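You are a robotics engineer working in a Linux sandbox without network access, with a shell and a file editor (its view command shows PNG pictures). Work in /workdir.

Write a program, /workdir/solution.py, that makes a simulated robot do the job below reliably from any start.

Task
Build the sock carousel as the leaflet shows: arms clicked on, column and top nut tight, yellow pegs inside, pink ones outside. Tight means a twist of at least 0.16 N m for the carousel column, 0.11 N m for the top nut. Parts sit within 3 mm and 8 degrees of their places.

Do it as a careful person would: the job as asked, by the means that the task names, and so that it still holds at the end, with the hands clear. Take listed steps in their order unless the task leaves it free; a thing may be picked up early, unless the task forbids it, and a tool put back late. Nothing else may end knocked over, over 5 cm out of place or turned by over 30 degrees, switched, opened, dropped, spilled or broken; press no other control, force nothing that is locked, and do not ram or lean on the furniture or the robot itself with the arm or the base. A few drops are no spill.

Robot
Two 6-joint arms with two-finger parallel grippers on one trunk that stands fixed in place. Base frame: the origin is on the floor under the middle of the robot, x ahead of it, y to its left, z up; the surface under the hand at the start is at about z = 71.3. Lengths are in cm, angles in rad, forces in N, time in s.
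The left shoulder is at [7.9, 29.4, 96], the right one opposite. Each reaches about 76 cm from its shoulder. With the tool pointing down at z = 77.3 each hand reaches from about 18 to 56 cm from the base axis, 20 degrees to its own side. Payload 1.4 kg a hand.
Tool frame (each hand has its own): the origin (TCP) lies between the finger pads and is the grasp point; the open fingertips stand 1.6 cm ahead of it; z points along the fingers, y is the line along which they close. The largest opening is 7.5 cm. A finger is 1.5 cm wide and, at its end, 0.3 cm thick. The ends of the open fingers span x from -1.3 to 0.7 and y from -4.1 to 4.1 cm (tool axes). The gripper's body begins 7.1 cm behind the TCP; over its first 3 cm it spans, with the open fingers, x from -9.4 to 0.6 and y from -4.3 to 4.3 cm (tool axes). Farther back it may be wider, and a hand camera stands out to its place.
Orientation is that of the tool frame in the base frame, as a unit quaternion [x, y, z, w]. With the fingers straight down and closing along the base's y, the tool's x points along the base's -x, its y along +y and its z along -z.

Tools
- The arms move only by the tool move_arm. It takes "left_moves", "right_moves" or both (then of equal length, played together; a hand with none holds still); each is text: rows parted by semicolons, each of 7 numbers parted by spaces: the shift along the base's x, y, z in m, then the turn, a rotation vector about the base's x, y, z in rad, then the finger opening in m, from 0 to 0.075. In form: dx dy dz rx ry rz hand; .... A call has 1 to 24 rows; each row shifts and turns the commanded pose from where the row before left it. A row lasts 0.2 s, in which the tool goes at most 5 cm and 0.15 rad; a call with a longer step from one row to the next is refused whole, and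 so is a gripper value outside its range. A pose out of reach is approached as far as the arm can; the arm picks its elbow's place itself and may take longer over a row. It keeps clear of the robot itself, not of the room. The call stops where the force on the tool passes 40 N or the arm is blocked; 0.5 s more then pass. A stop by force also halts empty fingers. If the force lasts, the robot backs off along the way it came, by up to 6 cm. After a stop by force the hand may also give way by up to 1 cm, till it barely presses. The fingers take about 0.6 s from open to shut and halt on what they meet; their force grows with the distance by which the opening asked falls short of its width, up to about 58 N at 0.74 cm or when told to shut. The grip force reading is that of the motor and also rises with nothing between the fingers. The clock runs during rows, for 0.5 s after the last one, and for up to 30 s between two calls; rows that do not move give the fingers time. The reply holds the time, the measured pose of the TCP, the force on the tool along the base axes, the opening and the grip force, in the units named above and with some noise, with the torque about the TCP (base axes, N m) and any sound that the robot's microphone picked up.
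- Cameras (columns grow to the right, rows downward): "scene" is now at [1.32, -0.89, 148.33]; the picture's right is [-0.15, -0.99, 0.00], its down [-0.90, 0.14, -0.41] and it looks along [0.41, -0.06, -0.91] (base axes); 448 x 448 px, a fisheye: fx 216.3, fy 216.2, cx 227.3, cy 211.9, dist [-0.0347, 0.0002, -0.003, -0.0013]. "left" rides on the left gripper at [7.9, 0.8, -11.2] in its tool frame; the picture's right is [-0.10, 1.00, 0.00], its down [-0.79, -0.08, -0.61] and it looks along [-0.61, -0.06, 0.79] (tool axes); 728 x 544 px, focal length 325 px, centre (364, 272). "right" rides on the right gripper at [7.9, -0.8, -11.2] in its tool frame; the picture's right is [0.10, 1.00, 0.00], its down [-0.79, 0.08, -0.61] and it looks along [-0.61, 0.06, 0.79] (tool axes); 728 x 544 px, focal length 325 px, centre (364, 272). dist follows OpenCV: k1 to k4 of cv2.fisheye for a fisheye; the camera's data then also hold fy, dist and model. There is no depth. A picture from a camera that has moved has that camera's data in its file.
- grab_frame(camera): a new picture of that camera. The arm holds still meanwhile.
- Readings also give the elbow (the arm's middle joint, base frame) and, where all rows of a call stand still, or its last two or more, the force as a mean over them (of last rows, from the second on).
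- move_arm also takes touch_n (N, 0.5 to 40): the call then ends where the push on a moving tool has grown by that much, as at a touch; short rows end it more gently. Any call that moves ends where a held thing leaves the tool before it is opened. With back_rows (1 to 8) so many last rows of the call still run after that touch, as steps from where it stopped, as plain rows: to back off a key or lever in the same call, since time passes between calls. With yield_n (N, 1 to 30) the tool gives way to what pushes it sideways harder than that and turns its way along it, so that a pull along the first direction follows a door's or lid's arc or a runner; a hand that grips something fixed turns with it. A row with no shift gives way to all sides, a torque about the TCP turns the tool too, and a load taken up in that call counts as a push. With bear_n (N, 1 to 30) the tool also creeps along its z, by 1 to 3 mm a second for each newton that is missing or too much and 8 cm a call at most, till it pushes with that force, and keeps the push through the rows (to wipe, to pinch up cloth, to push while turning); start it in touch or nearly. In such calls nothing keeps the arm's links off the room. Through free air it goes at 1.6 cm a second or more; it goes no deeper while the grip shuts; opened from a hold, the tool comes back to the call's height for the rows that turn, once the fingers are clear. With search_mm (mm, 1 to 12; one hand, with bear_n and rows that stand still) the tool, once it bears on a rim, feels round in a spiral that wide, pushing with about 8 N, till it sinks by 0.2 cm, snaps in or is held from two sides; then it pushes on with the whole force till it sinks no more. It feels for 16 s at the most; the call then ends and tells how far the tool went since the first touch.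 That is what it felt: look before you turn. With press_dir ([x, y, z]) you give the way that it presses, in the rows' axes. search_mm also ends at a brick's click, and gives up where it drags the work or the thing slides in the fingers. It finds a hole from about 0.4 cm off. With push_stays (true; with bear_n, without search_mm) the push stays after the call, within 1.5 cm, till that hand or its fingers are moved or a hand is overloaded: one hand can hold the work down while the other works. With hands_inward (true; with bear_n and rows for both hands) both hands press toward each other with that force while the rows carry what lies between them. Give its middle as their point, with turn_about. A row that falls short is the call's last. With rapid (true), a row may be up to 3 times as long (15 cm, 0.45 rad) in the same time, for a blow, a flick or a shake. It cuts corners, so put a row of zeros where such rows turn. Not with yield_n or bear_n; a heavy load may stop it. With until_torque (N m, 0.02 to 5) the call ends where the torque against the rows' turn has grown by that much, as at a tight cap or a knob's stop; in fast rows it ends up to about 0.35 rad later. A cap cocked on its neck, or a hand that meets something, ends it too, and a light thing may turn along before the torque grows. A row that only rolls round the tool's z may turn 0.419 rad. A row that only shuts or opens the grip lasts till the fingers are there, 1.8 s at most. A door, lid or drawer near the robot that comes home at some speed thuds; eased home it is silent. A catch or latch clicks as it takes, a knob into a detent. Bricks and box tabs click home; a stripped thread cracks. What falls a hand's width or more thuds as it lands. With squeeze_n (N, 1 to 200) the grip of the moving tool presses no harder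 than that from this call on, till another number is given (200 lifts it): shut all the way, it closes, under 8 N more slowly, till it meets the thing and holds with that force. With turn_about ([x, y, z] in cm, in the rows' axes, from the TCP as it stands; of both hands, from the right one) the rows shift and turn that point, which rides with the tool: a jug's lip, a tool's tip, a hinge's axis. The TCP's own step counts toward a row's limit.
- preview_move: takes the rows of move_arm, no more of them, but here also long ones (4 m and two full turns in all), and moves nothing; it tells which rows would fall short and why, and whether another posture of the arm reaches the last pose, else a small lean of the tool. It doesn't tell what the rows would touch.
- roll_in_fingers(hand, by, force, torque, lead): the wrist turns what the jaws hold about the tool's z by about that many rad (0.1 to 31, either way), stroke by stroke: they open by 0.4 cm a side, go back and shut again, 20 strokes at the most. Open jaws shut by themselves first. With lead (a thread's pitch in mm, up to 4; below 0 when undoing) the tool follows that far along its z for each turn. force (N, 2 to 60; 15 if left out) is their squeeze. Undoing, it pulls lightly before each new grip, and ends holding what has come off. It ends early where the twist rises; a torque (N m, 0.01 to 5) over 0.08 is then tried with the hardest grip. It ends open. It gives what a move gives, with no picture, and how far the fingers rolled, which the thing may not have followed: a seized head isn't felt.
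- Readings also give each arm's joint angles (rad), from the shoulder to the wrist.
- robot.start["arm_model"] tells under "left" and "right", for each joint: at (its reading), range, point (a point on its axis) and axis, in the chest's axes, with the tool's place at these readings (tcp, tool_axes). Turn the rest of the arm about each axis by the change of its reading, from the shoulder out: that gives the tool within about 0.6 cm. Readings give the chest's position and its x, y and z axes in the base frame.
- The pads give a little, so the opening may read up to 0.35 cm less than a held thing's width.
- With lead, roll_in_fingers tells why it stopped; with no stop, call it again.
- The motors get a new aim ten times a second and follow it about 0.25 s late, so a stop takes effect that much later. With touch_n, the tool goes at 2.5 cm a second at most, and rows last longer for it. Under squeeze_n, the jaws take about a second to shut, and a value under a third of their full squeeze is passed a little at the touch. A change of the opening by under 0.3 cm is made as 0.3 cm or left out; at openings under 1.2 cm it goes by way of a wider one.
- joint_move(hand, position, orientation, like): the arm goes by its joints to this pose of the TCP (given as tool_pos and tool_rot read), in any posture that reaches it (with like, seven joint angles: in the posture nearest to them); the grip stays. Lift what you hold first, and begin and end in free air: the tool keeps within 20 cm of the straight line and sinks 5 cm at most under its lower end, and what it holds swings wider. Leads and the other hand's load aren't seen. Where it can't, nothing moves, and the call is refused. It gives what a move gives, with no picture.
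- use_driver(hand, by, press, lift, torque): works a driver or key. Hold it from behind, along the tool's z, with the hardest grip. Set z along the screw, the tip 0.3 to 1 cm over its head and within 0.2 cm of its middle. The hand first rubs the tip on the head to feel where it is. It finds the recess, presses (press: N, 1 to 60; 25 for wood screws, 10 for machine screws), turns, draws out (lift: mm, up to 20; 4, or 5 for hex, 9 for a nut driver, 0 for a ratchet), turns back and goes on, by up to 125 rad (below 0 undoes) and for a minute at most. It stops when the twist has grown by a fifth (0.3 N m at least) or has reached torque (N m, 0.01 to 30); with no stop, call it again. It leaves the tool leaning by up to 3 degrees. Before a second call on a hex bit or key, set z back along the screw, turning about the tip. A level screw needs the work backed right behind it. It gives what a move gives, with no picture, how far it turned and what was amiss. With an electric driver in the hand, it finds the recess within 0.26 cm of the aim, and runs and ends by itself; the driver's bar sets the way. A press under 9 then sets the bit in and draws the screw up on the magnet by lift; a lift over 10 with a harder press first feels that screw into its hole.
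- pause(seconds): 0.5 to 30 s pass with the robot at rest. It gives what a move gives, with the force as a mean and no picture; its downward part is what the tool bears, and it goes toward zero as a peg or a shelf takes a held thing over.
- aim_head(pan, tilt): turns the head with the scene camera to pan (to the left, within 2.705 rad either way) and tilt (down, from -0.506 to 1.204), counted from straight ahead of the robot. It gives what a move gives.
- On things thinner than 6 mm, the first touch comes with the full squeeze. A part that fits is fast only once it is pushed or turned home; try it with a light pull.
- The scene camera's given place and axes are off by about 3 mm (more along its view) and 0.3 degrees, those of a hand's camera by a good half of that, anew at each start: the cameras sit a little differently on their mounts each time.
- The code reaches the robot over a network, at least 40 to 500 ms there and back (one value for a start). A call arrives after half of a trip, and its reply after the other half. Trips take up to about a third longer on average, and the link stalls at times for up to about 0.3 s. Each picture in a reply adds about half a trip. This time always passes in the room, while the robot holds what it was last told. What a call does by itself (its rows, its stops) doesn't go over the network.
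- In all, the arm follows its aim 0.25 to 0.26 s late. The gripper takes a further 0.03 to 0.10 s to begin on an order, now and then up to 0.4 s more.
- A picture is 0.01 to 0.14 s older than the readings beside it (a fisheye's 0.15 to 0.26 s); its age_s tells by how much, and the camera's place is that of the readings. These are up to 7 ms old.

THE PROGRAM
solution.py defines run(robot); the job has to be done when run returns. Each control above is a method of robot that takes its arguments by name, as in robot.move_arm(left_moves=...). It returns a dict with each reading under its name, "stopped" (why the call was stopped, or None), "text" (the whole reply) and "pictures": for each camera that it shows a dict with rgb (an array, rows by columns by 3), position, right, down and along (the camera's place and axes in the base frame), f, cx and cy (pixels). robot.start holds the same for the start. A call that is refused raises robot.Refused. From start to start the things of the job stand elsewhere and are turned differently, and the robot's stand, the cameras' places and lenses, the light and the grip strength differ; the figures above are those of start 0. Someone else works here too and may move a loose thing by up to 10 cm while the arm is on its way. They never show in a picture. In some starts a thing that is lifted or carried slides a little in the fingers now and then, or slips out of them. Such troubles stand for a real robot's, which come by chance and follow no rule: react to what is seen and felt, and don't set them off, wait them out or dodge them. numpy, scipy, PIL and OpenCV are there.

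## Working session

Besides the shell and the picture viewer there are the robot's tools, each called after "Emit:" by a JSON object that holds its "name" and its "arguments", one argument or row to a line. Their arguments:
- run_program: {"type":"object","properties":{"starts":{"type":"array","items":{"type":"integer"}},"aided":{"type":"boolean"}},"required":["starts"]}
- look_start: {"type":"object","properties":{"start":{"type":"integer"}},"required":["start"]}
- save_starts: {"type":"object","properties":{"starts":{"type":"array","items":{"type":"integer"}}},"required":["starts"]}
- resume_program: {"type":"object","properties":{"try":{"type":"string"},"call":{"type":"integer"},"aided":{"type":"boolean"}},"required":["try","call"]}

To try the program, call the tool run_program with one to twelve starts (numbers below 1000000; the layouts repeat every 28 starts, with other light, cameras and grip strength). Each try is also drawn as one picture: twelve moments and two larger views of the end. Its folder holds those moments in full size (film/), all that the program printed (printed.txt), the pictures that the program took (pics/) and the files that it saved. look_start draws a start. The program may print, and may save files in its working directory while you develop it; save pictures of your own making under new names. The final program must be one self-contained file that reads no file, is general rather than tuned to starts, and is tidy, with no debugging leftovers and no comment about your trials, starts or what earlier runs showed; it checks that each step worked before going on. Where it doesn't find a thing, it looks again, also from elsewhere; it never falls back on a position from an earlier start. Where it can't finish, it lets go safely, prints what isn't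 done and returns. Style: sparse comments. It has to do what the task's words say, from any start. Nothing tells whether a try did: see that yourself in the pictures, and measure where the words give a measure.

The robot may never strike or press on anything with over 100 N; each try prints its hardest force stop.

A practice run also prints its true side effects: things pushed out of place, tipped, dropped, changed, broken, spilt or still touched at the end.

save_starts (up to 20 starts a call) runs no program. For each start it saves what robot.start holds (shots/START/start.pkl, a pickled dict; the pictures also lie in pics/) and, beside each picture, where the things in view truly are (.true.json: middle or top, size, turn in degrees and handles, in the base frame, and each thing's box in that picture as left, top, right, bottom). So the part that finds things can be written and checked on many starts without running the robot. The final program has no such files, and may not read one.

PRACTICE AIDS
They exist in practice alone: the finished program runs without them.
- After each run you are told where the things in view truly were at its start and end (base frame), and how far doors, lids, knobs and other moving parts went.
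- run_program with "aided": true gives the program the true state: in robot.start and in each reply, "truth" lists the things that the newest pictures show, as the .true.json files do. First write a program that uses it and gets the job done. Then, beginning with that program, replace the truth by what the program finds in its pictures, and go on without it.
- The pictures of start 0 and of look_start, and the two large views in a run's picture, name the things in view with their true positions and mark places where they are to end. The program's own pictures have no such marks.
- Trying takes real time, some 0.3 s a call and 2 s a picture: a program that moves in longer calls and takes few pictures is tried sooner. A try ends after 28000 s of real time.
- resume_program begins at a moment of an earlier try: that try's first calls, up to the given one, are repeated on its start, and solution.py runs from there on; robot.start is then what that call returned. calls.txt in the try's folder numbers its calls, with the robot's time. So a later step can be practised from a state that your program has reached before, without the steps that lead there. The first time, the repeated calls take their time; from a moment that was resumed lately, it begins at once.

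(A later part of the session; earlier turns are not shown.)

```bash
cd /workdir && cat dev/src/h_build.py
```

```text
# ---------------------------------------------------------------- the carousel

HUB_SEAT, NUT_SEAT = FOOT_TOP + COLLAR_TOP, FOOT_TOP + SPINDLE_TOP
ARM_SLOTS = about(Z, yaws(4, 2 * PI)) @ pose([PIN_RADIUS - PIN_HOLE, 0, HUB_TOP])
SAG = 0.065


@dataclass
class Fitting:
    """slots: where the parts of a kind belong, on the foot or on the hub. lip: the part's point that leads in.
    entry: its way from the first touch to the seat. weights: how much each miss counts then. rest: where it is let go."""
    slots: np.ndarray
    lip: tuple
    entry: float
    weights: np.ndarray
    rest: float = 0.0

    @property
    def hover(self):
        return self.entry - self.rest + 1.8


def tolerating(*slack, on_pin=False):
    """A pin that is pushed sideways turns with the hub, so such a miss also counts as a turn."""
    weights = np.diag(1 / np.array(slack))
    weights[5, 1] = -on_pin * weights[5, 5] / PIN_RADIUS
    return weights


ROUND = tolerating(0.08, 0.08, 0.3, 0.04, 0.04, 1)
SQUARE = tolerating(0.07, 0.3, 0.15, 0.05, 0.05, 0.025, on_pin=True)
FITTINGS = {COLUMN: Fitting(pose([FOOT_TOP * Z]), (0, 0, 0), STUD_TOP - FOOT_TOP, ROUND, 0.4),
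            HUB: Fitting(pose([HUB_SEAT * Z]), (0, 0, 0), COLUMN_TOP - COLLAR_TOP, ROUND),
            ARM: Fitting(ARM_SLOTS, (PIN_HOLE, 0, 0), PIN_TOP - HUB_TOP,
                         tolerating(0.055, 0.07, 0.3, 0.04, 0.04, 0.045, on_pin=True)),
            NUT: Fitting(pose([NUT_SEAT * Z]), (0, 0, 0), COLUMN_TOP - SPINDLE_TOP, ROUND, 0.6),
            **{kind: Fitting(ARM_SLOTS @ pose([PEG_HOLES[colour], 0, ARM_TOP - PEG_NECK]), (0, 0, 0), PEG_NECK,
                             tolerating(0.15, 0.04, 0.3, 0.05, 0.06, 0.06)) for colour, kind in PEGS.items()}}
ON_HUB = (ARM, *PEGS.values())


def find_arm(picture, guess, hole):
    """Fits an arm of the carousel that may lie a good way from guess."""
    def best(frames, count):
        return sorted(frames, key=lambda frame: -agreement(picture, ARM.shape, frame, 3))[:count]
    trials = best([guess @ pose([hole, 0.16 * across, 0], 0.04 * turn * Z) @ pose(-hole * X)
                   for across, turn in product(range(-5, 6), range(-3, 4))], 3)
    trials = [best(trial @ pose(np.outer(np.linspace(-1, 1, 13), X)), 1)[0] for trial in trials]
    prior = stiffness([0.15] * 3 + [0.025] * 3)
    return max((fit([picture], ARM.shape, trial, prior, reaches=(4, 3, 2, 2)) for trial in trials + [guess]),
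               key=lambda result: result.met)


class Carousel:
    """What has been built. filled lists kinds with their slots' numbers. The hub spins and rocks on its spindle, and
    each arm keeps the skew with which it has clicked on."""

    def __init__(self, place):
        self.frame, self.filled, self.unchecked = pose([*place[:2], TABLE]), [], []
        self.spun, self.skews, self.lost = np.eye(4), np.zeros(4), False
        self.update()

    def update(self):
        self.stem, self.rotor = Shape().add(FOOT.shape, UPRIGHT), Shape().add(DISC, UPRIGHT).add(PINS, UPRIGHT)
        for kind, index in self.filled:
            if kind in (COLUMN, ARM, NUT):
                (self.rotor if kind is ARM else self.stem).add(kind.shape, self.seat(kind, index))

    def add(self, kind, index):
        self.filled.append((kind, index))
        self.unchecked.append((kind, index))
        self.update()

    def remove(self, kind, index):
        self.filled.remove((kind, index))
        self.skews[index] *= kind is not ARM
        self.update()

    def count(self, kind):
        return (kind is FOOT) + sum(other is kind for other, _ in self.filled)

    @property
    def hub(self):
        return self.frame @ pose(HUB_SEAT * Z) @ self.spun

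    def seat(self, kind, index):
        pin = ARM_SLOTS[index] @ pose(PIN_HOLE * X)
        return pin @ about(Z, self.skews[index] * (kind in ON_HUB)) @ inverse(pin) @ FITTINGS[kind].slots[index]

    def slot(self, kind, index):
        return (self.hub if kind in ON_HUB else self.frame) @ self.seat(kind, index)

    def pegs(self):
        return [(kind.shape, self.slot(kind, index)) for kind, index in self.filled if kind in PEGS.values()]

    def pieces(self):
        return [(FOOT.shape, self.frame)] + [(kind.shape, self.slot(kind, index)) for kind, index in self.filled]

    def bodies(self):
        return [(self.stem, self.frame)] + [(self.rotor, self.hub)] * self.count(HUB) + self.pegs()

    def rockings(self):
        """The hub as it was, level, and sagging to its heavy side."""
        level = about(Z, heading(self.spun[:3, 0]))
        heavy = sum((ARM_SLOTS[index, :3, 0] for kind, index in self.filled if kind is ARM), np.zeros(3))
        sagging = level @ pose(1.6 * SAG * Z, SAG * np.cross(Z, unit(heavy)))
        return [self.spun, level] + [sagging] * bool(length(heavy) > 0.5) if self.count(ARM) else [level]

    def fit_stem(self, picture, shape, frame):
        prior = stiffness([0.4, 0.4, 0.12, 0.006, 0.006, 0.01])
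        others = [(other, frame @ inverse(self.frame) @ place) for other, place in self.bodies()[1:]]
        return fit([picture.covered(others, 0.15)], shape, frame, prior, reaches=(8, 6, 4, 3, 2, 2))

    def fit_rotor(self, picture, foot, turn, slack):
        seat, scene = foot @ pose(HUB_SEAT * Z), picture.covered([(self.stem, foot)], -0.02)
        turns = np.arange(-int(turn / 0.025), int(turn / 0.025) + 1) * 0.025
        trials = [(agreement(scene, self.rotor, seat @ about(Z, angle) @ rocking, 3) - 0.05 * min(abs(angle), 0.5),
                   seat @ about(Z, angle) @ rocking) for rocking in self.rockings()[:3 if turn else 1] for angle in turns]
        scene = scene.covered([(shape, seat @ self.spun @ inverse(self.hub) @ frame) for shape, frame in self.pegs()]
                              * (turn < 0.3), 0.1)
        prior = stiffness([slack, slack, 0.1, *[0.03 if self.count(ARM) else 0.003] * 2, 0.04 if turn else 0.012])
        return max((fit([scene], self.rotor, frame, prior, nudge(frame, np.r_[seat[:3, 3] - frame[:3, 3], 0, 0, 0]),
                        (8, 6) * (slack > 0.1) + (4, 3, 2, 2)) for _, frame in sorted(trials, key=lambda trial: -trial[0])[:4]),
                   key=lambda result: result.met)

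    def locate(self, picture, turn=0.0):
        """Finds the foot, and the hub, which may have spun by turn; gives the foot's pose as this picture has it."""
        stem, least = self.fit_stem(picture, self.stem, self.frame), 0.5
        if stem.met < least and stem.count > 40:
            shapes, guess, least = [self.stem] + [FOOT.shape] * (not self.count(HUB)), snap(picture, FOOT, self.frame, 3), 0.35
            stem = max(stem, *(self.fit_stem(picture, shape, guess) for shape in shapes), key=lambda result: result.met)
        found = stem.met >= least
        foot = stem.frame if found else self.frame
        LAST[:] = stem, None
        if self.count(HUB):
            feet = [foot] if found else [foot, *shifted(foot, ring(0.8, 0, 6))]
            rotor = max((self.fit_rotor(picture, each, turn, 0.1 if found else 0.5) for each in feet), key=lambda result: result.met)
            LAST[1] = rotor
            if not found and rotor.met > 0.6:
                foot, found = shifted(foot, (rotor.frame - self.hub)[:3, 3]), True
            if found:
                self.spun = inverse(foot @ pose(HUB_SEAT * Z)) @ rotor.frame
        if not found and stem.count > 40:
            self.lost = True
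            raise Trouble('the carousel is not where it was')
        self.frame = pose([*foot[:2, 3], TABLE])
        return foot

    def seen_slot(self, picture, foot, kind, index):
        """A slot's pose in a picture that has the foot there. A peg's is taken from its own arm."""
        drift = foot @ inverse(self.frame)
        if kind not in PEGS.values():
            return drift @ self.slot(kind, index)
        scene = picture.covered([(self.stem, foot)] + [(shape, drift @ frame) for shape, frame in self.pegs()], 0.1)
        arm = find_arm(scene, drift @ self.slot(ARM, index), PEG_HOLES[kind.colour])
        trace('   arm', arm.met, arm.count, gap(arm.frame, drift @ self.slot(ARM, index)))
        LAST[2:] = [arm]
        if arm.met < 0.4:
            raise Trouble('the arm for the %s is not to be made out' % kind.name)
        return arm.frame @ inverse(self.seat(ARM, index)) @ self.seat(kind, index)

    def sight(self, picture, kind, index, turn=0.0):
        return self.seen_slot(picture, self.locate(picture, turn), kind, index)

    def inspect(self, picture, foot, kind, index):
        """How far above its seat a fitted part stands: inf if it is missing, nan if this picture cannot tell."""
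        try:
            seat, lip = self.seen_slot(picture, foot, kind, index), FITTINGS[kind].lip
        except Trouble:
            return np.nan
        others = [(entry[0].shape, foot @ inverse(self.frame) @ self.slot(*entry)) for entry in self.filled if entry != (kind, index)]
        scene = picture.covered([(FOOT.shape, foot)] + others, -0.02).tinted(kind.colour)
        trials = shifted(seat, np.outer(np.arange(0, FITTINGS[kind].entry, 0.15), Z))
        start = max(trials, key=lambda frame: agreement(scene, kind.shape, frame, 3))
        result = fit([scene], kind.shape, start, stiffness([0.06, 0.06, 0.2, 0.02, 0.02, 0.02]), reaches=(4, 3, 2, 2))
        points = carry(result.frame, 0.8 * cloud(kind.shape, 0.4) + 0.2 * kind.shape.middle)
        shown = scene.shows(points)
        colour = picture.masks[kind.colour][picture.index(points[shown])].sum() / (shown.sum() + 1)
        height = point(result.frame - seat, lip)[2]
        trace('inspect', kind.name, index, height, 'met', result.met, result.count, 'colour', colour, shown.mean())
        if shown.mean() < 0.2 or result.count < 20:
            return np.nan
        return height if result.met > 0.4 and colour > 0.3 else np.inf if colour < 0.3 else np.nan


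LAST = []


# ---------------------------------------------------------------- building

def regard_load(hand, picture):
    """Finds how the part sits in the fingers; it can slide and swivel between the pads."""
    load, pads = hand.load, hand.here @ pose(0.7 * Z)
    shape, scene, last = load.kind.shape, picture.tinted(load.kind.colour), hand.here @ load.seat

    def fit_from(start, centre):
        arm = lever(pads[:3, 3] - centre[:3, 3])
        prior = arm.T @ stiffness([0.2, 0.06, 0.15, 0.02, 0.06, 0.02], pads[:3, :3]) @ arm
        return fit([scene], shape, start, prior, centre, (7, 5, 4, 3, 2, 2))
    result = fit_from(last, hand.here @ load.taken)
    if result.met < 0.7:
        slips = [pads @ pose([0.3 * x, 0, 0.3 * z], 0.1 * turn * Y) @ inverse(pads) @ last
                 for x, z, turn in product(range(-3, 4), repeat=3)]
        slips.sort(key=lambda frame: -agreement(scene, shape, frame, 4))
        other = max((fit_from(slip, slip) for slip in slips[:5]), key=lambda option: option.met)
        if other.met > result.met + 0.1:
            result, load.taken = other, inverse(hand.here) @ other.frame
    load.seat = inverse(hand.here) @ result.frame
    trace('   held', result.met, result.count, load.seat[:3, 3])
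    return result.met


class Hunch:
    """Guesses at how far a slot truly lies from where it is seen. A picture tells least along its line of sight."""
    GRID = np.array(list(product(np.linspace(-3, 3, 25), *[np.linspace(-3, 3, 7)] * 2)))

    def __init__(self, sight, weights):
        self.errors = self.GRID @ [0.2 * sight, 0.045 * X, 0.045 * Y] - 0.04 * sight
        self.odds, self.weights = (1 + self.GRID ** 2 / 6).prod(1) ** -3.5, weights

    def chance(self, misses):
        return np.exp(-length(misses @ self.weights) ** 2 / 2)

    def best(self):
        shares = self.chance(self.errors[:, None] - self.errors) * self.odds
        return np.average(self.errors, 0, shares[shares.sum(1).argmax()])

    def landed(self, seen):
        """The load has come down on the rim, or on its bevel, and is seen this far from the rim's middle."""
        misses = seen - self.errors
        heights = misses[:, 2] + 0.1 * self.chance(misses / 2)
        self.odds *= (1 - 0.8 * self.chance(misses)) * (0.05 + np.exp(-(heights / 0.08) ** 2 / 2))


SWEEP = 1.8


@dataclass
class Thread:
    """knob: the height at which the part is turned; twist: the reading at which it is tight, joint friction included."""
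    knob: float
    strokes: int
    twist: float


THREADS = {COLUMN: Thread(7.5, 7, 0.42), NUT: Thread(2.2, 12, 0.36)}


def cheapest(moves):
    return min((move.cost for move in moves), default=np.inf)


class Builder(Workplace):
    def confirm(self, picture, part, guess, planned, slack):
        """The motion that takes the part from planned to where this picture has it, near guess. A flat view does not
        tell how a standing peg is turned."""
        kind, corners = part.kind, carry(part.frame, part.kind.shape.corners)
        others = [(other.kind.shape, guess @ inverse(kind.like(part.frame, guess)) @ other.frame)
                  for other in self.map.parts if other is not part and length(other.middle - part.middle) < 15]
        others = [(shape, frame) for shape, frame in others + [(CHEST, UPRIGHT), (LEAFLET, self.room.leaflet)]
                  if shape.hides(carry(inverse(frame), corners), point(inverse(frame), picture.eye)).any()]
        scene = picture.covered(others, 0.05)
        sighting = judge(scene, kind, guess, 0, 0.2)
        if sighting.fit.met < 0.65:
            sighting = max(sighting, judge(scene, kind, snap(scene, kind, guess, 1.5), 0, 0.2), key=lambda one: one.fit.met)
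        seen, inside = coverage(scene, kind, sighting.fit.frame)[:2]
        frame = shifted(sighting.frame, point(sighting.fit.frame - sighting.frame, kind.shape.middle))
        if kind in PEGS.values() and part.upright and unit(picture.eye - part.middle)[2] < 0.4:
            frame = nudge(frame, gap(kind.like(guess, frame), frame) * [0, 0, 0, 1, 1, 1])
        trace('confirm', kind.name, sighting.fit.met, sighting.fit.count, inside, seen, gap(frame, planned), gap(frame, sighting.frame)[:3])
        if part not in self.map.parts or sighting.fit.met < 0.45 or sighting.fit.met + inside < 1.05:
            if part in self.map.parts and others and seen < 0.35 and part.looks > 2:
                return kind.like(guess, planned) @ inverse(planned)
            part.merit *= 0.8 if inside > 0.2 else 0.5
        elif self.map.agrees(replace(part, frame=frame), planned, slack):
            return kind.like(frame, planned) @ inverse(planned)
        else:
            self.map.put(kind, shifted(sighting.frame, (part.rest - sighting.frame)[2, 3] * Z), 0.6, part)
        raise Trouble('the %s is not where it was' % kind.name)

    def approach(self, move, way, opening):
        """Comes to within way of a grip and looks at the part again; gives the motion that mends the plan."""
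        hand, part, planned = move.hand, move.part, move.part.frame
        self.travel(hand, hand.joints_for(shifted(move.source @ move.grip.frames[0], way)), opening)
< truncated lines 287-515 >
... joints, shows = self.viewpoints(hand, spots, np.ones(len(spots)), 300)
            sights = spots.mean(0) - hand.camera(joints, 0.0, hand.errors)[:, :3, 3]
            scores = shows.sum(1) - 0.1 * length(sights) - 2 * np.abs(unit(sights)[:, 2] + 0.65)
            options += [(score, hand, stop) for score, stop in zip(scores, joints)]
        _, hand, joints = max(options, key=lambda option: option[0] + 0.7 * self.random.random())
        self.travel(hand, joints)
        return hand

    def push_home(self, kind, index, height):
        """Presses a part that stands proud with the shut fingertips."""
        if kind in THREADS:
            self.tight.discard(kind)
            return
        top = pose({HUB: (1.0, 0, HUB_TOP), ARM: (PIN_HOLE + 1.2, 0, ARM_TOP)}.get(kind, (0, 0, PEG_TOP)))
        spots = shifted(self.carousel.slot(kind, index) @ top, (height + 1.2) * Z) @ about(Z, yaws(24, 2 * PI))
        heights, options = self.heights(), []
        for hand in self.hands:
            costs, frames = self.access(hand, spots, TOUCHES, heights, False)
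            options += zip(costs + 4 * TOUCHES.costs, [hand] * len(costs), frames @ TOUCHES.frames)
        cost, hand, tool = min(options, key=lambda option: option[0])
        if not np.isfinite(cost):
            raise Trouble('no hand can press the %s home' % kind.name)
        self.travel(hand, hand.joints_for(shifted(tool, 3 * Z)), 0.0)
        tool = shifted(tool, (self.aim_at(hand, kind, index, 0.2) @ top - spots[0])[:3, 3])
        hand.settle(shifted(tool, (height + 0.8) * Z), 0.15, 3)
        hand.heard = ''
        (self.click if kind is ARM else self.press)(hand, tool)
        hand.lift(4)

    def screw(self, kind):
        """Turns the part down stroke by stroke, and tightens it once it stops."""
        carousel, thread, opening = self.carousel, THREADS[kind], GRIPS[kind].widths[0] + 2.7
        hand = min(self.hands, key=lambda other: length(other.shoulder[:3, 3] - carousel.frame[:3, 3]))
        knob = FITTINGS[kind].slots[0] @ pose(thread.knob * Z)
        facing = heading(carousel.frame[:3, 3] - hand.shoulder[:3, 3])

        def come_over():
            self.travel(hand, hand.joints_for(tool_pose(point(carousel.frame @ knob, 5 * Z), facing, 0, -SWEEP)), opening)
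            picture = hand.look()
            tool = tool_pose((carousel.locate(picture, PI / 4) @ knob)[:3, 3], facing)
            debug(hand, picture)
            hand.settle(shifted(tool, 2.5 * Z) @ about(Z, -SWEEP), 0.2, 2)
            return tool
        tool = come_over()
        for count in range(thread.strokes + 10):
            level = shifted(tool, (0.1 + FITTINGS[kind].rest * max(0, 1 - count / thread.strokes)) * Z)
            if self.stroke(hand, level, opening, kind):
                continue
            hand.lift(4)
            tool = come_over()
            if self.tighten(hand, tool, opening, thread.twist):
                self.tight.add(kind)
                hand.lift(5)
                return
        raise Trouble('the %s does not get tight' % kind.name)

    @staticmethod
    def stroke(hand, tool, opening, kind):
        """Half a turn with a light grip; tells whether the part ran freely."""
        hand.slide(tool @ about(Z, -SWEEP))
        hand.stay(1, 0, squeeze_n=22)
        if hand.width < GRIPS[kind].widths[0] - 0.9:
            hand.stay(1, opening)
            raise Trouble('there is nothing to turn')
        rolls = np.linspace(-SWEEP, SWEEP, 15)[1:]
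        free = hand.follow(hand.joints_for(tool @ about(Z, rolls)), 2, rapid=True, until_torque=0.11) and hand.torque[2] < 0.2
        trace('stroke', free, hand.joints[5], hand.torque, hand.force, hand.width, (hand.here - tool)[:3, 3], (hand.reply['stopped'] or '')[:70],
              tr(hand.robot, kind.name.split()[-1])[-1:])
        hand.stay(1, opening)
        if free:
            hand.follow(hand.joints_for(tool @ about(Z, rolls[::-1] - 0.25)), rapid=True)
        return free

    @staticmethod
    def tighten(hand, tool, opening, twist):
        """Winds the wrist up little by little with a firm grip, leaning on the part; tells whether it bore the twist."""
        start = tool @ about(Z, -SWEEP)
        hand.slide(start)
        hand.settle(start, 0.2, 2)
        hand.stay(1, 0, squeeze_n=200)
        start, tight = hand.here, False
        for roll in np.arange(0, 0.5, 0.015):
            hand.follow(hand.joints_for(start @ about(Z, [roll, roll])), 8)
            trace('tighten', roll, hand.joints[5], hand.torque, hand.force, tr(hand.robot, 'column', 'nut', 'foot'), hand.heard)
            tight = hand.torque[2] > twist
            if tight or roll > 0.15 and hand.torque[2] < 0.17:
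                break
        hand.follow(np.tile(hand.joints, (2, 1)) - 0.01 * np.eye(6)[5])
        hand.stay(2, opening)
        return tight

    def add(self, kind):
        if not self.search(kind, 1, 12):
            raise Trouble('the %s is not to be seen' % kind.name)
        move = (not self.carousel.count(ARM) and self.rescue()) or self.choose(kind)
        for again in (True, True, False):
            if move.spin:
                trace('spin', move.spin)
                self.turn_hub(move.spin)
                move = self.choose(kind, again)
        self.carry_out(move)

    def carry_out(self, move):
        trace('move', move.part.kind.name, move.cost, move.hand.name, move.grip.leans, move.grip.costs, move.grip.widths, move.index, move.part.middle)
        if not move.grip.widths[0]:
            return self.drag(move)
        self.pick(move)
        if move.index is None:
            self.set_down(move.hand, move.target)
        else:
            self.mount(move)

    def put_back(self, hand):
        """Sets the load down where that is easiest, be it where it came from."""
        load, heights, options = hand.load, self.heights(), []
        stages = list(self.stages(load.kind, load.move.source, heights))
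        for frame in [load.move.source] * (not load.move.part.perched) + list(self.random.permutation(stages)[:80]):
            cost, target = self.access(hand, variants(load.kind, frame), load.move.grip, heights, False)
            if np.isfinite(cost[0]) and heights.clearance(carry(frame, cloud(load.kind.shape, 0.8)) + 0.2 * Z) >= 0.3:
                options.append((2 * cost[0] + 0.2 * self.remoteness(frame[:3, 3]) - 2 * frame[2, 2], target[0]))
        if not options:
            raise Trouble('no room to put the %s down' % load.kind.name)
        self.set_down(hand, min(options, key=lambda option: option[0])[1])

    def recover(self):
        """Empties the hands, lifts them clear and takes stock."""
        for hand in self.hands:
            kind, low = hand.load and hand.load.kind, self.heights().clearance(carry(hand.here, hand.points())) < 2
            if kind and not hand.holds():
                hand.stay(2, max(hand.width, hand.load.width) + 1.2)
                hand.load = None
            if low:
                hand.lift(4, 0.8)
            if hand.load:
                self.put_back(hand)
            elif kind:
                self.scan(hand)
                self.search(kind, self.loose(kind), 5)
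        if self.carousel and self.carousel.lost:
            self.park(self.hands)
            self.carousel.frame = snap(self.overview(), FOOT, self.carousel.frame, 13)
            self.carousel.lost = False

    def attempt(self, step, *arguments):
        """Tries a step until it goes through."""
        for self.doubt in range(8):
            try:
                if self.doubt:
                    self.recover()
                return step(*arguments)
            except (Trouble, self.robot.Refused) as trouble:
                print('Trying again:', trouble)
                trace('TROUBLE', trouble)
        raise Trouble('too many setbacks')

    def look_round(self):
        self.take_in(self.overview(), 0.3)
        for hand in self.hands:
            self.survey(hand, 8)
        for kind in KINDS[:-1]:
            self.search(kind, kind.count, 4)
        if not self.map.sure(FOOT):
            raise Trouble('the foot is not to be seen')
        foot = self.map.sure(FOOT)[0]
        self.map.parts.remove(foot)
        self.carousel = Carousel(foot.middle)

    def next_step(self):
        """Does the next thing that the leaflet asks for; tells whether all is built and checked."""
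        if not self.carousel:
            return self.look_round()
        if self.carousel.unchecked:
            return self.check()
        for kind in FITTINGS:
            if self.loose(kind):
                return self.add(kind)
            if kind in THREADS and kind not in self.tight:
                return self.screw(kind)
        self.carousel.unchecked = [entry for entry in self.carousel.filled if entry[0] in (NUT, *PEGS.values())]
        self.check()
        return len(self.tight) == len(THREADS)

    def build(self):
        for _ in range(70):
            if self.attempt(self.next_step):
                return self.park(self.hands)
            checkpoint(self)
        raise Trouble('it takes too many steps')

    def give_up(self):
        """Puts down what is held, draws the hands back and tells what is left to do."""
        for step in (self.recover, lambda: self.park(self.hands)):
            try:
                step()
            except (Trouble, self.robot.Refused):
                pass
        left = ['%s (%d)' % (kind.name, self.loose(kind)) for kind in FITTINGS if self.loose(kind)]
        left += ['tightening the ' + kind.name for kind in THREADS if kind not in self.tight]
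        return ', '.join(left) or 'the last check'

    def endings(self, kind, spins):
        """For each hand and grip, the best way to hold a part at a free slot, with the hub spun by one of spins."""
        carousel, grips, best = self.carousel, GRIPS[kind], {}
        free = [index for index in range(kind.count) if (kind, index) not in carousel.filled]
        spun = carousel.spun
        for angle in spins:
            carousel.spun = about(Z, angle) @ spun
            heights = self.heights()
            goals = np.array([variants(kind, shifted(carousel.slot(kind, index), FITTINGS[kind].rest * Z)) for index in free])
            for hand in self.hands:
                costs, targets = self.access(hand, goals.reshape(-1, 4, 4), grips, heights, False, max(4, FITTINGS[kind].hover + 0.4))
                costs += grips.costs + (SPIN + 0.2 * abs(angle)) * bool(angle) + self.doubt * self.random.random(len(costs))
                for k in np.flatnonzero(np.isfinite(costs)):
                    index = free[length(goals[:, 0, :3, 3] - targets[k][:3, 3]).argmin()]
                    if (hand, k) not in best or costs[k] < best[hand, k].cost:
                        best[hand, k] = Move(costs[k], None, hand, grips[[k]], None, targets[k], index, angle)
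        carousel.spun = spun
        return list(best.values())

    def choose(self, kind, may_spin=True):
        """The next move toward fitting a part of this kind: straight, else by a new grip, else by clearing room."""
        may_spin = may_spin and kind in ON_HUB and self.carousel.count(ARM)
        ends = self.endings(kind, wrap(yaws(12, 2 * PI)) if may_spin else [0.0])
        if not ends:
            raise Trouble('no hand can put the %s in its place' % kind.name)
        parts = {part: self.heights(part) for part in self.map.sure(kind)[:self.loose(kind)]}
        moves = [move for part, heights in parts.items() for move in self.direct(part, ends, heights)]
        if cheapest(moves) > DETOUR + 2.5 + self.doubt:
            for part, heights in parts.items():
                def onward(frame):
                    moved = replace(part, frame=frame)
                    costs = [cheapest(self.direct(moved, ends, heights)), FAR + self.remoteness(moved.middle)]
                    if kind in PEGS.values() and not moved.upright:
                        costs += [12 + self.pick_costs(hand, moved, RAISING, heights)[0].min() for hand in self.hands]
                    return min(costs)
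                moves += self.detours(part, onward)
                if cheapest(moves) > 9:
                    moves += self.shifts(part, onward)
        for part in parts:
            if cheapest(moves) >= FAR:
                moves += self.clearings(part)
        if not moves:
            for part in parts:
                part.looks = 0
            raise Trouble('no hand can take hold of the %s' % kind.name)
        return min(moves, key=lambda move: move.cost)

    def rescue(self):
        """A move for a part that the finished carousel would shut in, if there is one."""
        for part in self.map.parts:
            if part.kind in (NUT, *ON_HUB) and length(part.middle - self.carousel.frame[:3, 3]) < 24:
                outlook = self.outlook(part)
                moves = self.detours(part, outlook) if outlook(part.frame) > 4 else []
                if cheapest(moves) < FAR:
                    return min(moves, key=lambda move: move.cost)
        return None

    def turn_hub(self, angle):
        """Leads an arm round between the open fingers, by as much of angle as a hand can."""
        carousel, heights, options = self.carousel, self.heights(), []
        surroundings = Heights(self.ground)
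        turns = carousel.frame @ about(Z, np.linspace(0, angle, 13)) @ inverse(carousel.frame)
        for hand, (kind, index) in product(self.hands, carousel.filled):
            if kind is ARM:
                frame = carousel.slot(ARM, index)
                for cost, grip in zip(self.access(hand, frame[None], STRADDLES, heights, False)[0] + STRADDLES.costs, STRADDLES.frames):
                    joints = hand.joints_for(shifted(turns[:, None] @ frame @ grip, np.outer([0, 4], Z)))
                    steps = np.cumprod(surroundings.arm_clearance(hand, joints, hand_points(3.5)).min(1) >= 1).sum()
                    options.append((cost - 0.5 * steps, steps, hand, index, grip))
        cost, steps, hand, index, grip = min(options, key=lambda option: option[0])
        if not np.isfinite(cost) or steps < 3:
            raise Trouble('no hand can turn the hub')
        self.travel(hand, hand.joints_for(shifted(carousel.slot(ARM, index) @ grip, 4 * Z)), 3.5)
        tool = self.aim_at(hand, ARM, index, 0.2) @ grip
        hand.settle(shifted(tool, 2.5 * Z), 0.3, 2)
        hand.slide(tool)
        angle *= (steps - 1) / 12
        arc = carousel.frame @ about(Z, np.linspace(0, angle, int(abs(angle) / 0.1) + 2)) @ inverse(carousel.frame) @ tool
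        joints = hand.joints_for(arc)
        hand.follow(joints[np.cumprod(hand.leeway(joints) > -0.02) > 0])
        carousel.spun = about(Z, angle) @ carousel.spun
        hand.lift(4)
        self.aim_at(hand, ARM, index, 0.4)

    def aim_at(self, hand, kind, index, turn):
        picture = hand.look()
        slot = self.carousel.sight(picture, kind, index, turn)
        debug(hand, picture)
        return slot
```

```bash
cd /workdir && sed -n 283,520p dev/src/h_build.py
```

```text
    def approach(self, move, way, opening):
        """Comes to within way of a grip and looks at the part again; gives the motion that mends the plan."""
        hand, part, planned = move.hand, move.part, move.part.frame
        self.travel(hand, hand.joints_for(shifted(move.source @ move.grip.frames[0], way)), opening)
        picture = self.scan(hand)
        picture.camera, guess = hand.here @ hand.lens(), part.frame
        for seen, relative, _ in picture.view.notes:
            if seen is part:
                guess = shifted(guess, point(picture.camera @ relative - guess, part.kind.shape.middle))
        return self.confirm(picture, part, guess, planned, 1.3)

    def pick(self, move):
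        hand, part, grip, width = move.hand, move.part, move.grip.frames[0], move.grip.widths[0]
        planned, tool = part.frame, move.source @ grip
        motion = self.approach(move, -6 * tool[:3, 2], width + 1.9)
        hand.settle(motion @ tool @ pose(-2.4 * Z), 0.3, 3)
        tool = self.confirm(hand.look(), part, motion @ planned, motion @ planned, 0.5) @ motion @ tool
        # this posture is shunned from now on, unless the grip takes
        hand.failures.append(hand.joints_for(move.source @ grip))
        if not hand.slide(tool, 0.8):
            raise Trouble('something is in the way of the %s' % part.kind.name)
        hand.settle(tool, 0.3, 3)
        trace('pick miss', gap(tool, hand.here))
        if length(gap(tool, hand.here)[:3]) > 0.7:
            raise Trouble('the fingers do not get round the %s' % part.kind.name)
        hand.stay(1, 0, squeeze_n=200)
        self.map.parts.remove(part)
        step = gap(inverse(hand.here) @ tool, UPRIGHT) * [1, 0, 1, 0, 1, 0]
        seat = pose(step[:3], step[3:]) @ inverse(grip)
        hand.load = Load(part.kind, seat, seat, width, move)
        hand.check_load()
        hand.failures.pop()
        hand.lift(4)
        hand.check_load()

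    def drag(self, move):
        hand, part, handle = move.hand, move.part, move.handle
        tool = self.approach(move, 4 * Z, 0.0) @ move.source @ move.grip.frames[0]
        hand.settle(shifted(tool, 1.3 * Z), 0.25, 3)
        hand.slide(tool, 0.4, push=0.8 * handle.push)
        start = hand.here
        trace('drag from', gap(start, tool), hand.force, near(hand.robot, part.kind.name, part.middle, 8))
        hand.slide(shifted(tool, move.way / handle.share), 0.6, push=handle.push)
        self.map.put(part.kind, shifted(part.frame, handle.share * (hand.here - start)[:3, 3] * (X + Y)), 0.55, part)
        trace('drag to', gap(hand.here, tool), hand.force, move.way)
        hand.lift(4, 0.8)
        self.scan(hand)
        trace('dragged', near(hand.robot, part.kind.name, part.middle, 8))

    def let_go(self, hand, way):
        hand.stay(2, hand.load.width + 1.2)
        hand.load = None
        hand.slide(shifted(hand.here, 1.5 * unit(way)), 0.8)
        hand.slide(shifted(hand.here, way - 1.5 * unit(way)))

    def set_down(self, hand, target):
        """Puts the load on the table, as nearly at target as the way it sits in the fingers allows."""
        load = hand.load

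        def best_tool():
            exact, planned = target @ inverse(load.seat), target @ load.move.grip.frames[0]
            tools = nudge(exact, np.outer(np.linspace(0, 1, 8), gap(planned, exact)))
            fits = hand.reaches(tools) & hand.reaches(shifted(tools, 3 * Z))
            chosen = tools[fits.argmax() if fits.any() else -1]
            return shifted(chosen, (carry(exact, load.points)[:, 2].min() - carry(chosen, load.points)[:, 2].min()) * Z)
        self.travel(hand, hand.joints_for(shifted(best_tool(), 3 * Z)))
        hand.check_load()
        regard_load(hand, hand.look())
        tool = best_tool()
        hand.settle(shifted(tool, 0.7 * Z), 0.15, 3)
        hand.land(tool)
        trace('set down', near(hand.robot, load.kind.name.split()[-1], target[:3, 3], 8))
        self.map.put(load.kind, shifted(target, (hand.here @ load.seat - target)[:3, 3] * (X + Y)), 0.7)
        self.let_go(hand, -6 * hand.here[:3, 2] if hand.here[2, 2] > -0.54 else 5 * Z)
        self.scan(hand)

    def aim_load(self, hand, index, turn, free=True):
        """Looks at the carousel, and at the load while that hangs free; gives the pose of the load's slot."""
        hand.check_load()
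        picture, kind = hand.look(), hand.load.kind
        if free and regard_load(hand, picture) < 0.5:
            raise Trouble('the %s is not held as it should be' % kind.name)
        held = hand.here @ hand.load.seat
        picture.cover(kind.shape, held, 0.1)
        slot = kind.like(self.carousel.sight(picture, kind, index, turn), held)
        debug(hand, picture, held, slot)
        return slot

    def line_up(self, hand, index, offset):
        """Brings the load's lip to just above the rim of its slot, offset from where that is seen; gives this rim."""
        kind, fitting = hand.load.kind, FITTINGS[hand.load.kind]
        for look in range(5):
            rim = shifted(self.aim_load(hand, index, 0.2 * (look == 0)), fitting.entry * Z + offset) @ pose(fitting.lip)
            tip = hand.load.seat @ pose(fitting.lip)
            over = (hand.here @ tip - rim)[:3, 3]
            if over[2] < -0.1 and length(over[:2]) < 0.35:
                return rim
            if not hand.reaches(shifted(rim, np.outer([1, fitting.rest - fitting.entry], Z)) @ inverse(tip)).all():
                raise Trouble('the %s is held too much askew' % kind.name)
            aim = tip, rim, 0.45, fitting.weights
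            miss = length(hand.miss(*aim)[0])
            trace('   miss', hand.miss(*aim)[0])
            if look and miss < 0.7 + 0.25 * look:
                break
            if miss > 4:
                hand.settle(shifted(rim, (1.1 if over[2] > 1.4 else 0.55) * Z) @ inverse(tip), 0.3, 2)
            if miss <= 4 or over[2] <= 1.4:
                hand.trim(*aim)
        if length(hand.miss(*aim)[0]) > 4:
            raise Trouble('the %s does not come in line' % kind.name)
        return rim

    def insert(self, hand, index):
        """Dips the load past the rim of its slot and takes it home; learns from each landing on the rim."""
        load, fitting = hand.load, FITTINGS[hand.load.kind]
        sight = unit(hand.here[:3] @ (load.seat @ pose(fitting.lip) - hand.lens())[:, 3])
        hunch = Hunch(sight, self.carousel.slot(load.kind, index)[:3, :2] @ fitting.weights[:2, :2])
        is_peg = load.kind in PEGS.values()
        for dips in range(10):
            error = hunch.best()
            rim, tip = self.line_up(hand, index, error), load.seat @ pose(fitting.lip)
            hand.dip(tip, (hand.here @ tip - rim)[2, 3] + (1.1 if is_peg else 0.85))
            trace('dip', (rim - hand.here @ tip)[2, 3], hand.force, near(hand.robot, load.kind.name.split()[-1], rim[:3, 3], 5))
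            slot = self.aim_load(hand, index, 0.1, False)
            seen = (hand.here @ tip - slot @ pose(fitting.lip))[:3, 3] - fitting.entry * Z
            trace('sunk', -seen[2], error, seen)
            sunk = min((error - seen)[2], (rim - hand.here @ tip)[2, 3])
            if sunk > (0.12 if is_peg else 0.3) and self.take_home(hand, index, shifted(slot, error), sunk > 0.3 or dips > 2):
                return
            hunch.landed(seen)
            hand.dip(tip, min((hand.here @ tip - rim)[2, 3], 0) - 0.7)
        raise Trouble('the %s does not go in' % load.kind.name)

    def take_home(self, hand, index, slot, sure):
        """Brings a load that seems to have entered down to its seat; tells whether it went."""
        kind, fitting = hand.load.kind, FITTINGS[hand.load.kind]
        tool = shifted(slot, fitting.rest * Z) @ inverse(hand.load.seat)
        if kind in PEGS.values():
            return self.press(hand, tool, sure) < PEG_NECK - 1.5
        if kind is not ARM:
            return hand.land(tool) < max(fitting.entry - fitting.rest - 0.55, 0.3)
        left = (self.square(hand, index, slot) - hand.here @ hand.load.seat) @ [*fitting.lip, 1]
        if not self.click(hand, shifted(hand.here, left[2] * Z)):
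            raise Trouble('the arm does not click')
        self.carousel.skews[index] = -gap(self.aim_load(hand, index, 0.1, False), hand.here @ hand.load.seat)[5]
        trace('skew', self.carousel.skews * 57.3)
        return True

    def square(self, hand, index, slot):
        """Turns an arm on its pin until it points straight out, since it stays as it clicks on."""
        lip = pose(FITTINGS[ARM].lip)
        tip = hand.load.seat @ lip
        for _ in range(4):
            aim = tip, nudge(hand.here @ tip, gap(slot @ lip, hand.here @ tip) * [0, 0, 0, 1, 1, 1]), 0, SQUARE
            trace('square', hand.miss(*aim)[0], hand.force)
            if abs(hand.miss(*aim)[0][5]) < 1:
                break
            hand.trim(*aim, tries=2)
            slot = self.aim_load(hand, index, 0.1, False)
        return slot

    @staticmethod
    def click(hand, tool):
        """Presses harder and harder until the snap is heard."""
        joints = np.tile(hand.joints_for(tool), (2, 1))
        for push in (6, 12, 17, 22, 27, 32):
            if 'snap' in hand.heard or not hand.follow(joints, push):
                break
            trace('push', push, hand.force, hand.heard)
        hand.relax()
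        return 'snap' in hand.heard

    def press(self, hand, tool, sure=True):
        """Pushes a peg down through its tight hole, little harder than it needs and slanting toward the foot."""
        way, push = 0.02 * (self.carousel.frame - tool)[:3, 3] * (X + Y) - Z, 6
        for _ in range(16):
            before = (hand.here - tool)[2, 3]
            hand.slide(shifted(tool, max(before - 1, -1) * Z), 0.5, push=push, way=way)
            after = (hand.here - tool)[2, 3]
            trace('press', push, after, hand.force, near(hand.robot, 'peg', tool[:3, 3], 2), tr(hand.robot, 'column'))
            if before - after < 0.25:
                if after < 0.05 * (push - 6) or push > (16 if sure or after < PEG_NECK - 1.5 else 8):
                    break
                push += 3
        hand.relax()
        return after

    def mount(self, move):
        hand, kind, index = move.hand, move.part.kind, move.index
        self.travel(hand, hand.joints_for(shifted(move.target, FITTINGS[kind].hover * Z) @ inverse(hand.load.seat)))
        hand.heard = ''
        self.insert(hand, index)
        trace('seated', hand.force, near(hand.robot, kind.name.split()[-1], move.target[:3, 3], 3))
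        self.let_go(hand, 4.5 * Z)
        self.carousel.add(kind, index)
        self.check(hand, PI / 4 if kind is HUB else 0.4)

    def check(self, hand=None, turn=0.4):
        """Makes sure that the unchecked parts sit home, looking again from elsewhere where a picture leaves doubt."""
        carousel = self.carousel
        heights = {entry: [] for entry in carousel.unchecked}
        for look in range(6):
            if look or not hand:
                hand = self.face_carousel(carousel.unchecked)
            picture = hand.look()
            foot = carousel.locate(picture, turn)
            debug(hand, picture)
            for kind, index in list(carousel.unchecked):
                limit = 0.2 + (FITTINGS[kind].rest + 0.3) * (kind in THREADS and kind not in self.tight)
                height, seen = carousel.inspect(picture, foot, kind, index), heights[kind, index]
                seen += [height] * (not np.isnan(height))
                if height < limit:
                    carousel.unchecked.remove((kind, index))
                elif len(seen) > 1 and min(seen[-2:]) == np.inf:
                    carousel.unchecked.remove((kind, index))
                    carousel.remove(kind, index)
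                    self.tight.discard(kind)
                    raise Trouble('the %s has not stayed in its place' % kind.name)
                elif len(seen) > 1 and max(seen[-2:]) < np.inf:
                    self.push_home(kind, index, seen[-1])
                    seen.clear()
                    break
            if not carousel.unchecked:
                return
        print('Not seen to sit home:', ', '.join(kind.name for kind, _ in carousel.unchecked))
        carousel.unchecked = []

    def face_carousel(self, entries):
        """Takes a hand to where its camera sees these parts from the side."""
        spots = np.array([point(self.carousel.slot(kind, index), kind.shape.middle + Z) for kind, index in entries])
        options = []
        for hand in self.hands:
            joints, shows = self.viewpoints(hand, spots, np.ones(len(spots)), 300)
            sights = spots.mean(0) - hand.camera(joints, 0.0, hand.errors)[:, :3, 3]
            scores = shows.sum(1) - 0.1 * length(sights) - 2 * np.abs(unit(sights)[:, 2] + 0.65)
            options += [(score, hand, stop) for score, stop in zip(scores, joints)]
        _, hand, joints = max(options, key=lambda option: option[0] + 0.7 * self.random.random())
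        self.travel(hand, joints)
```

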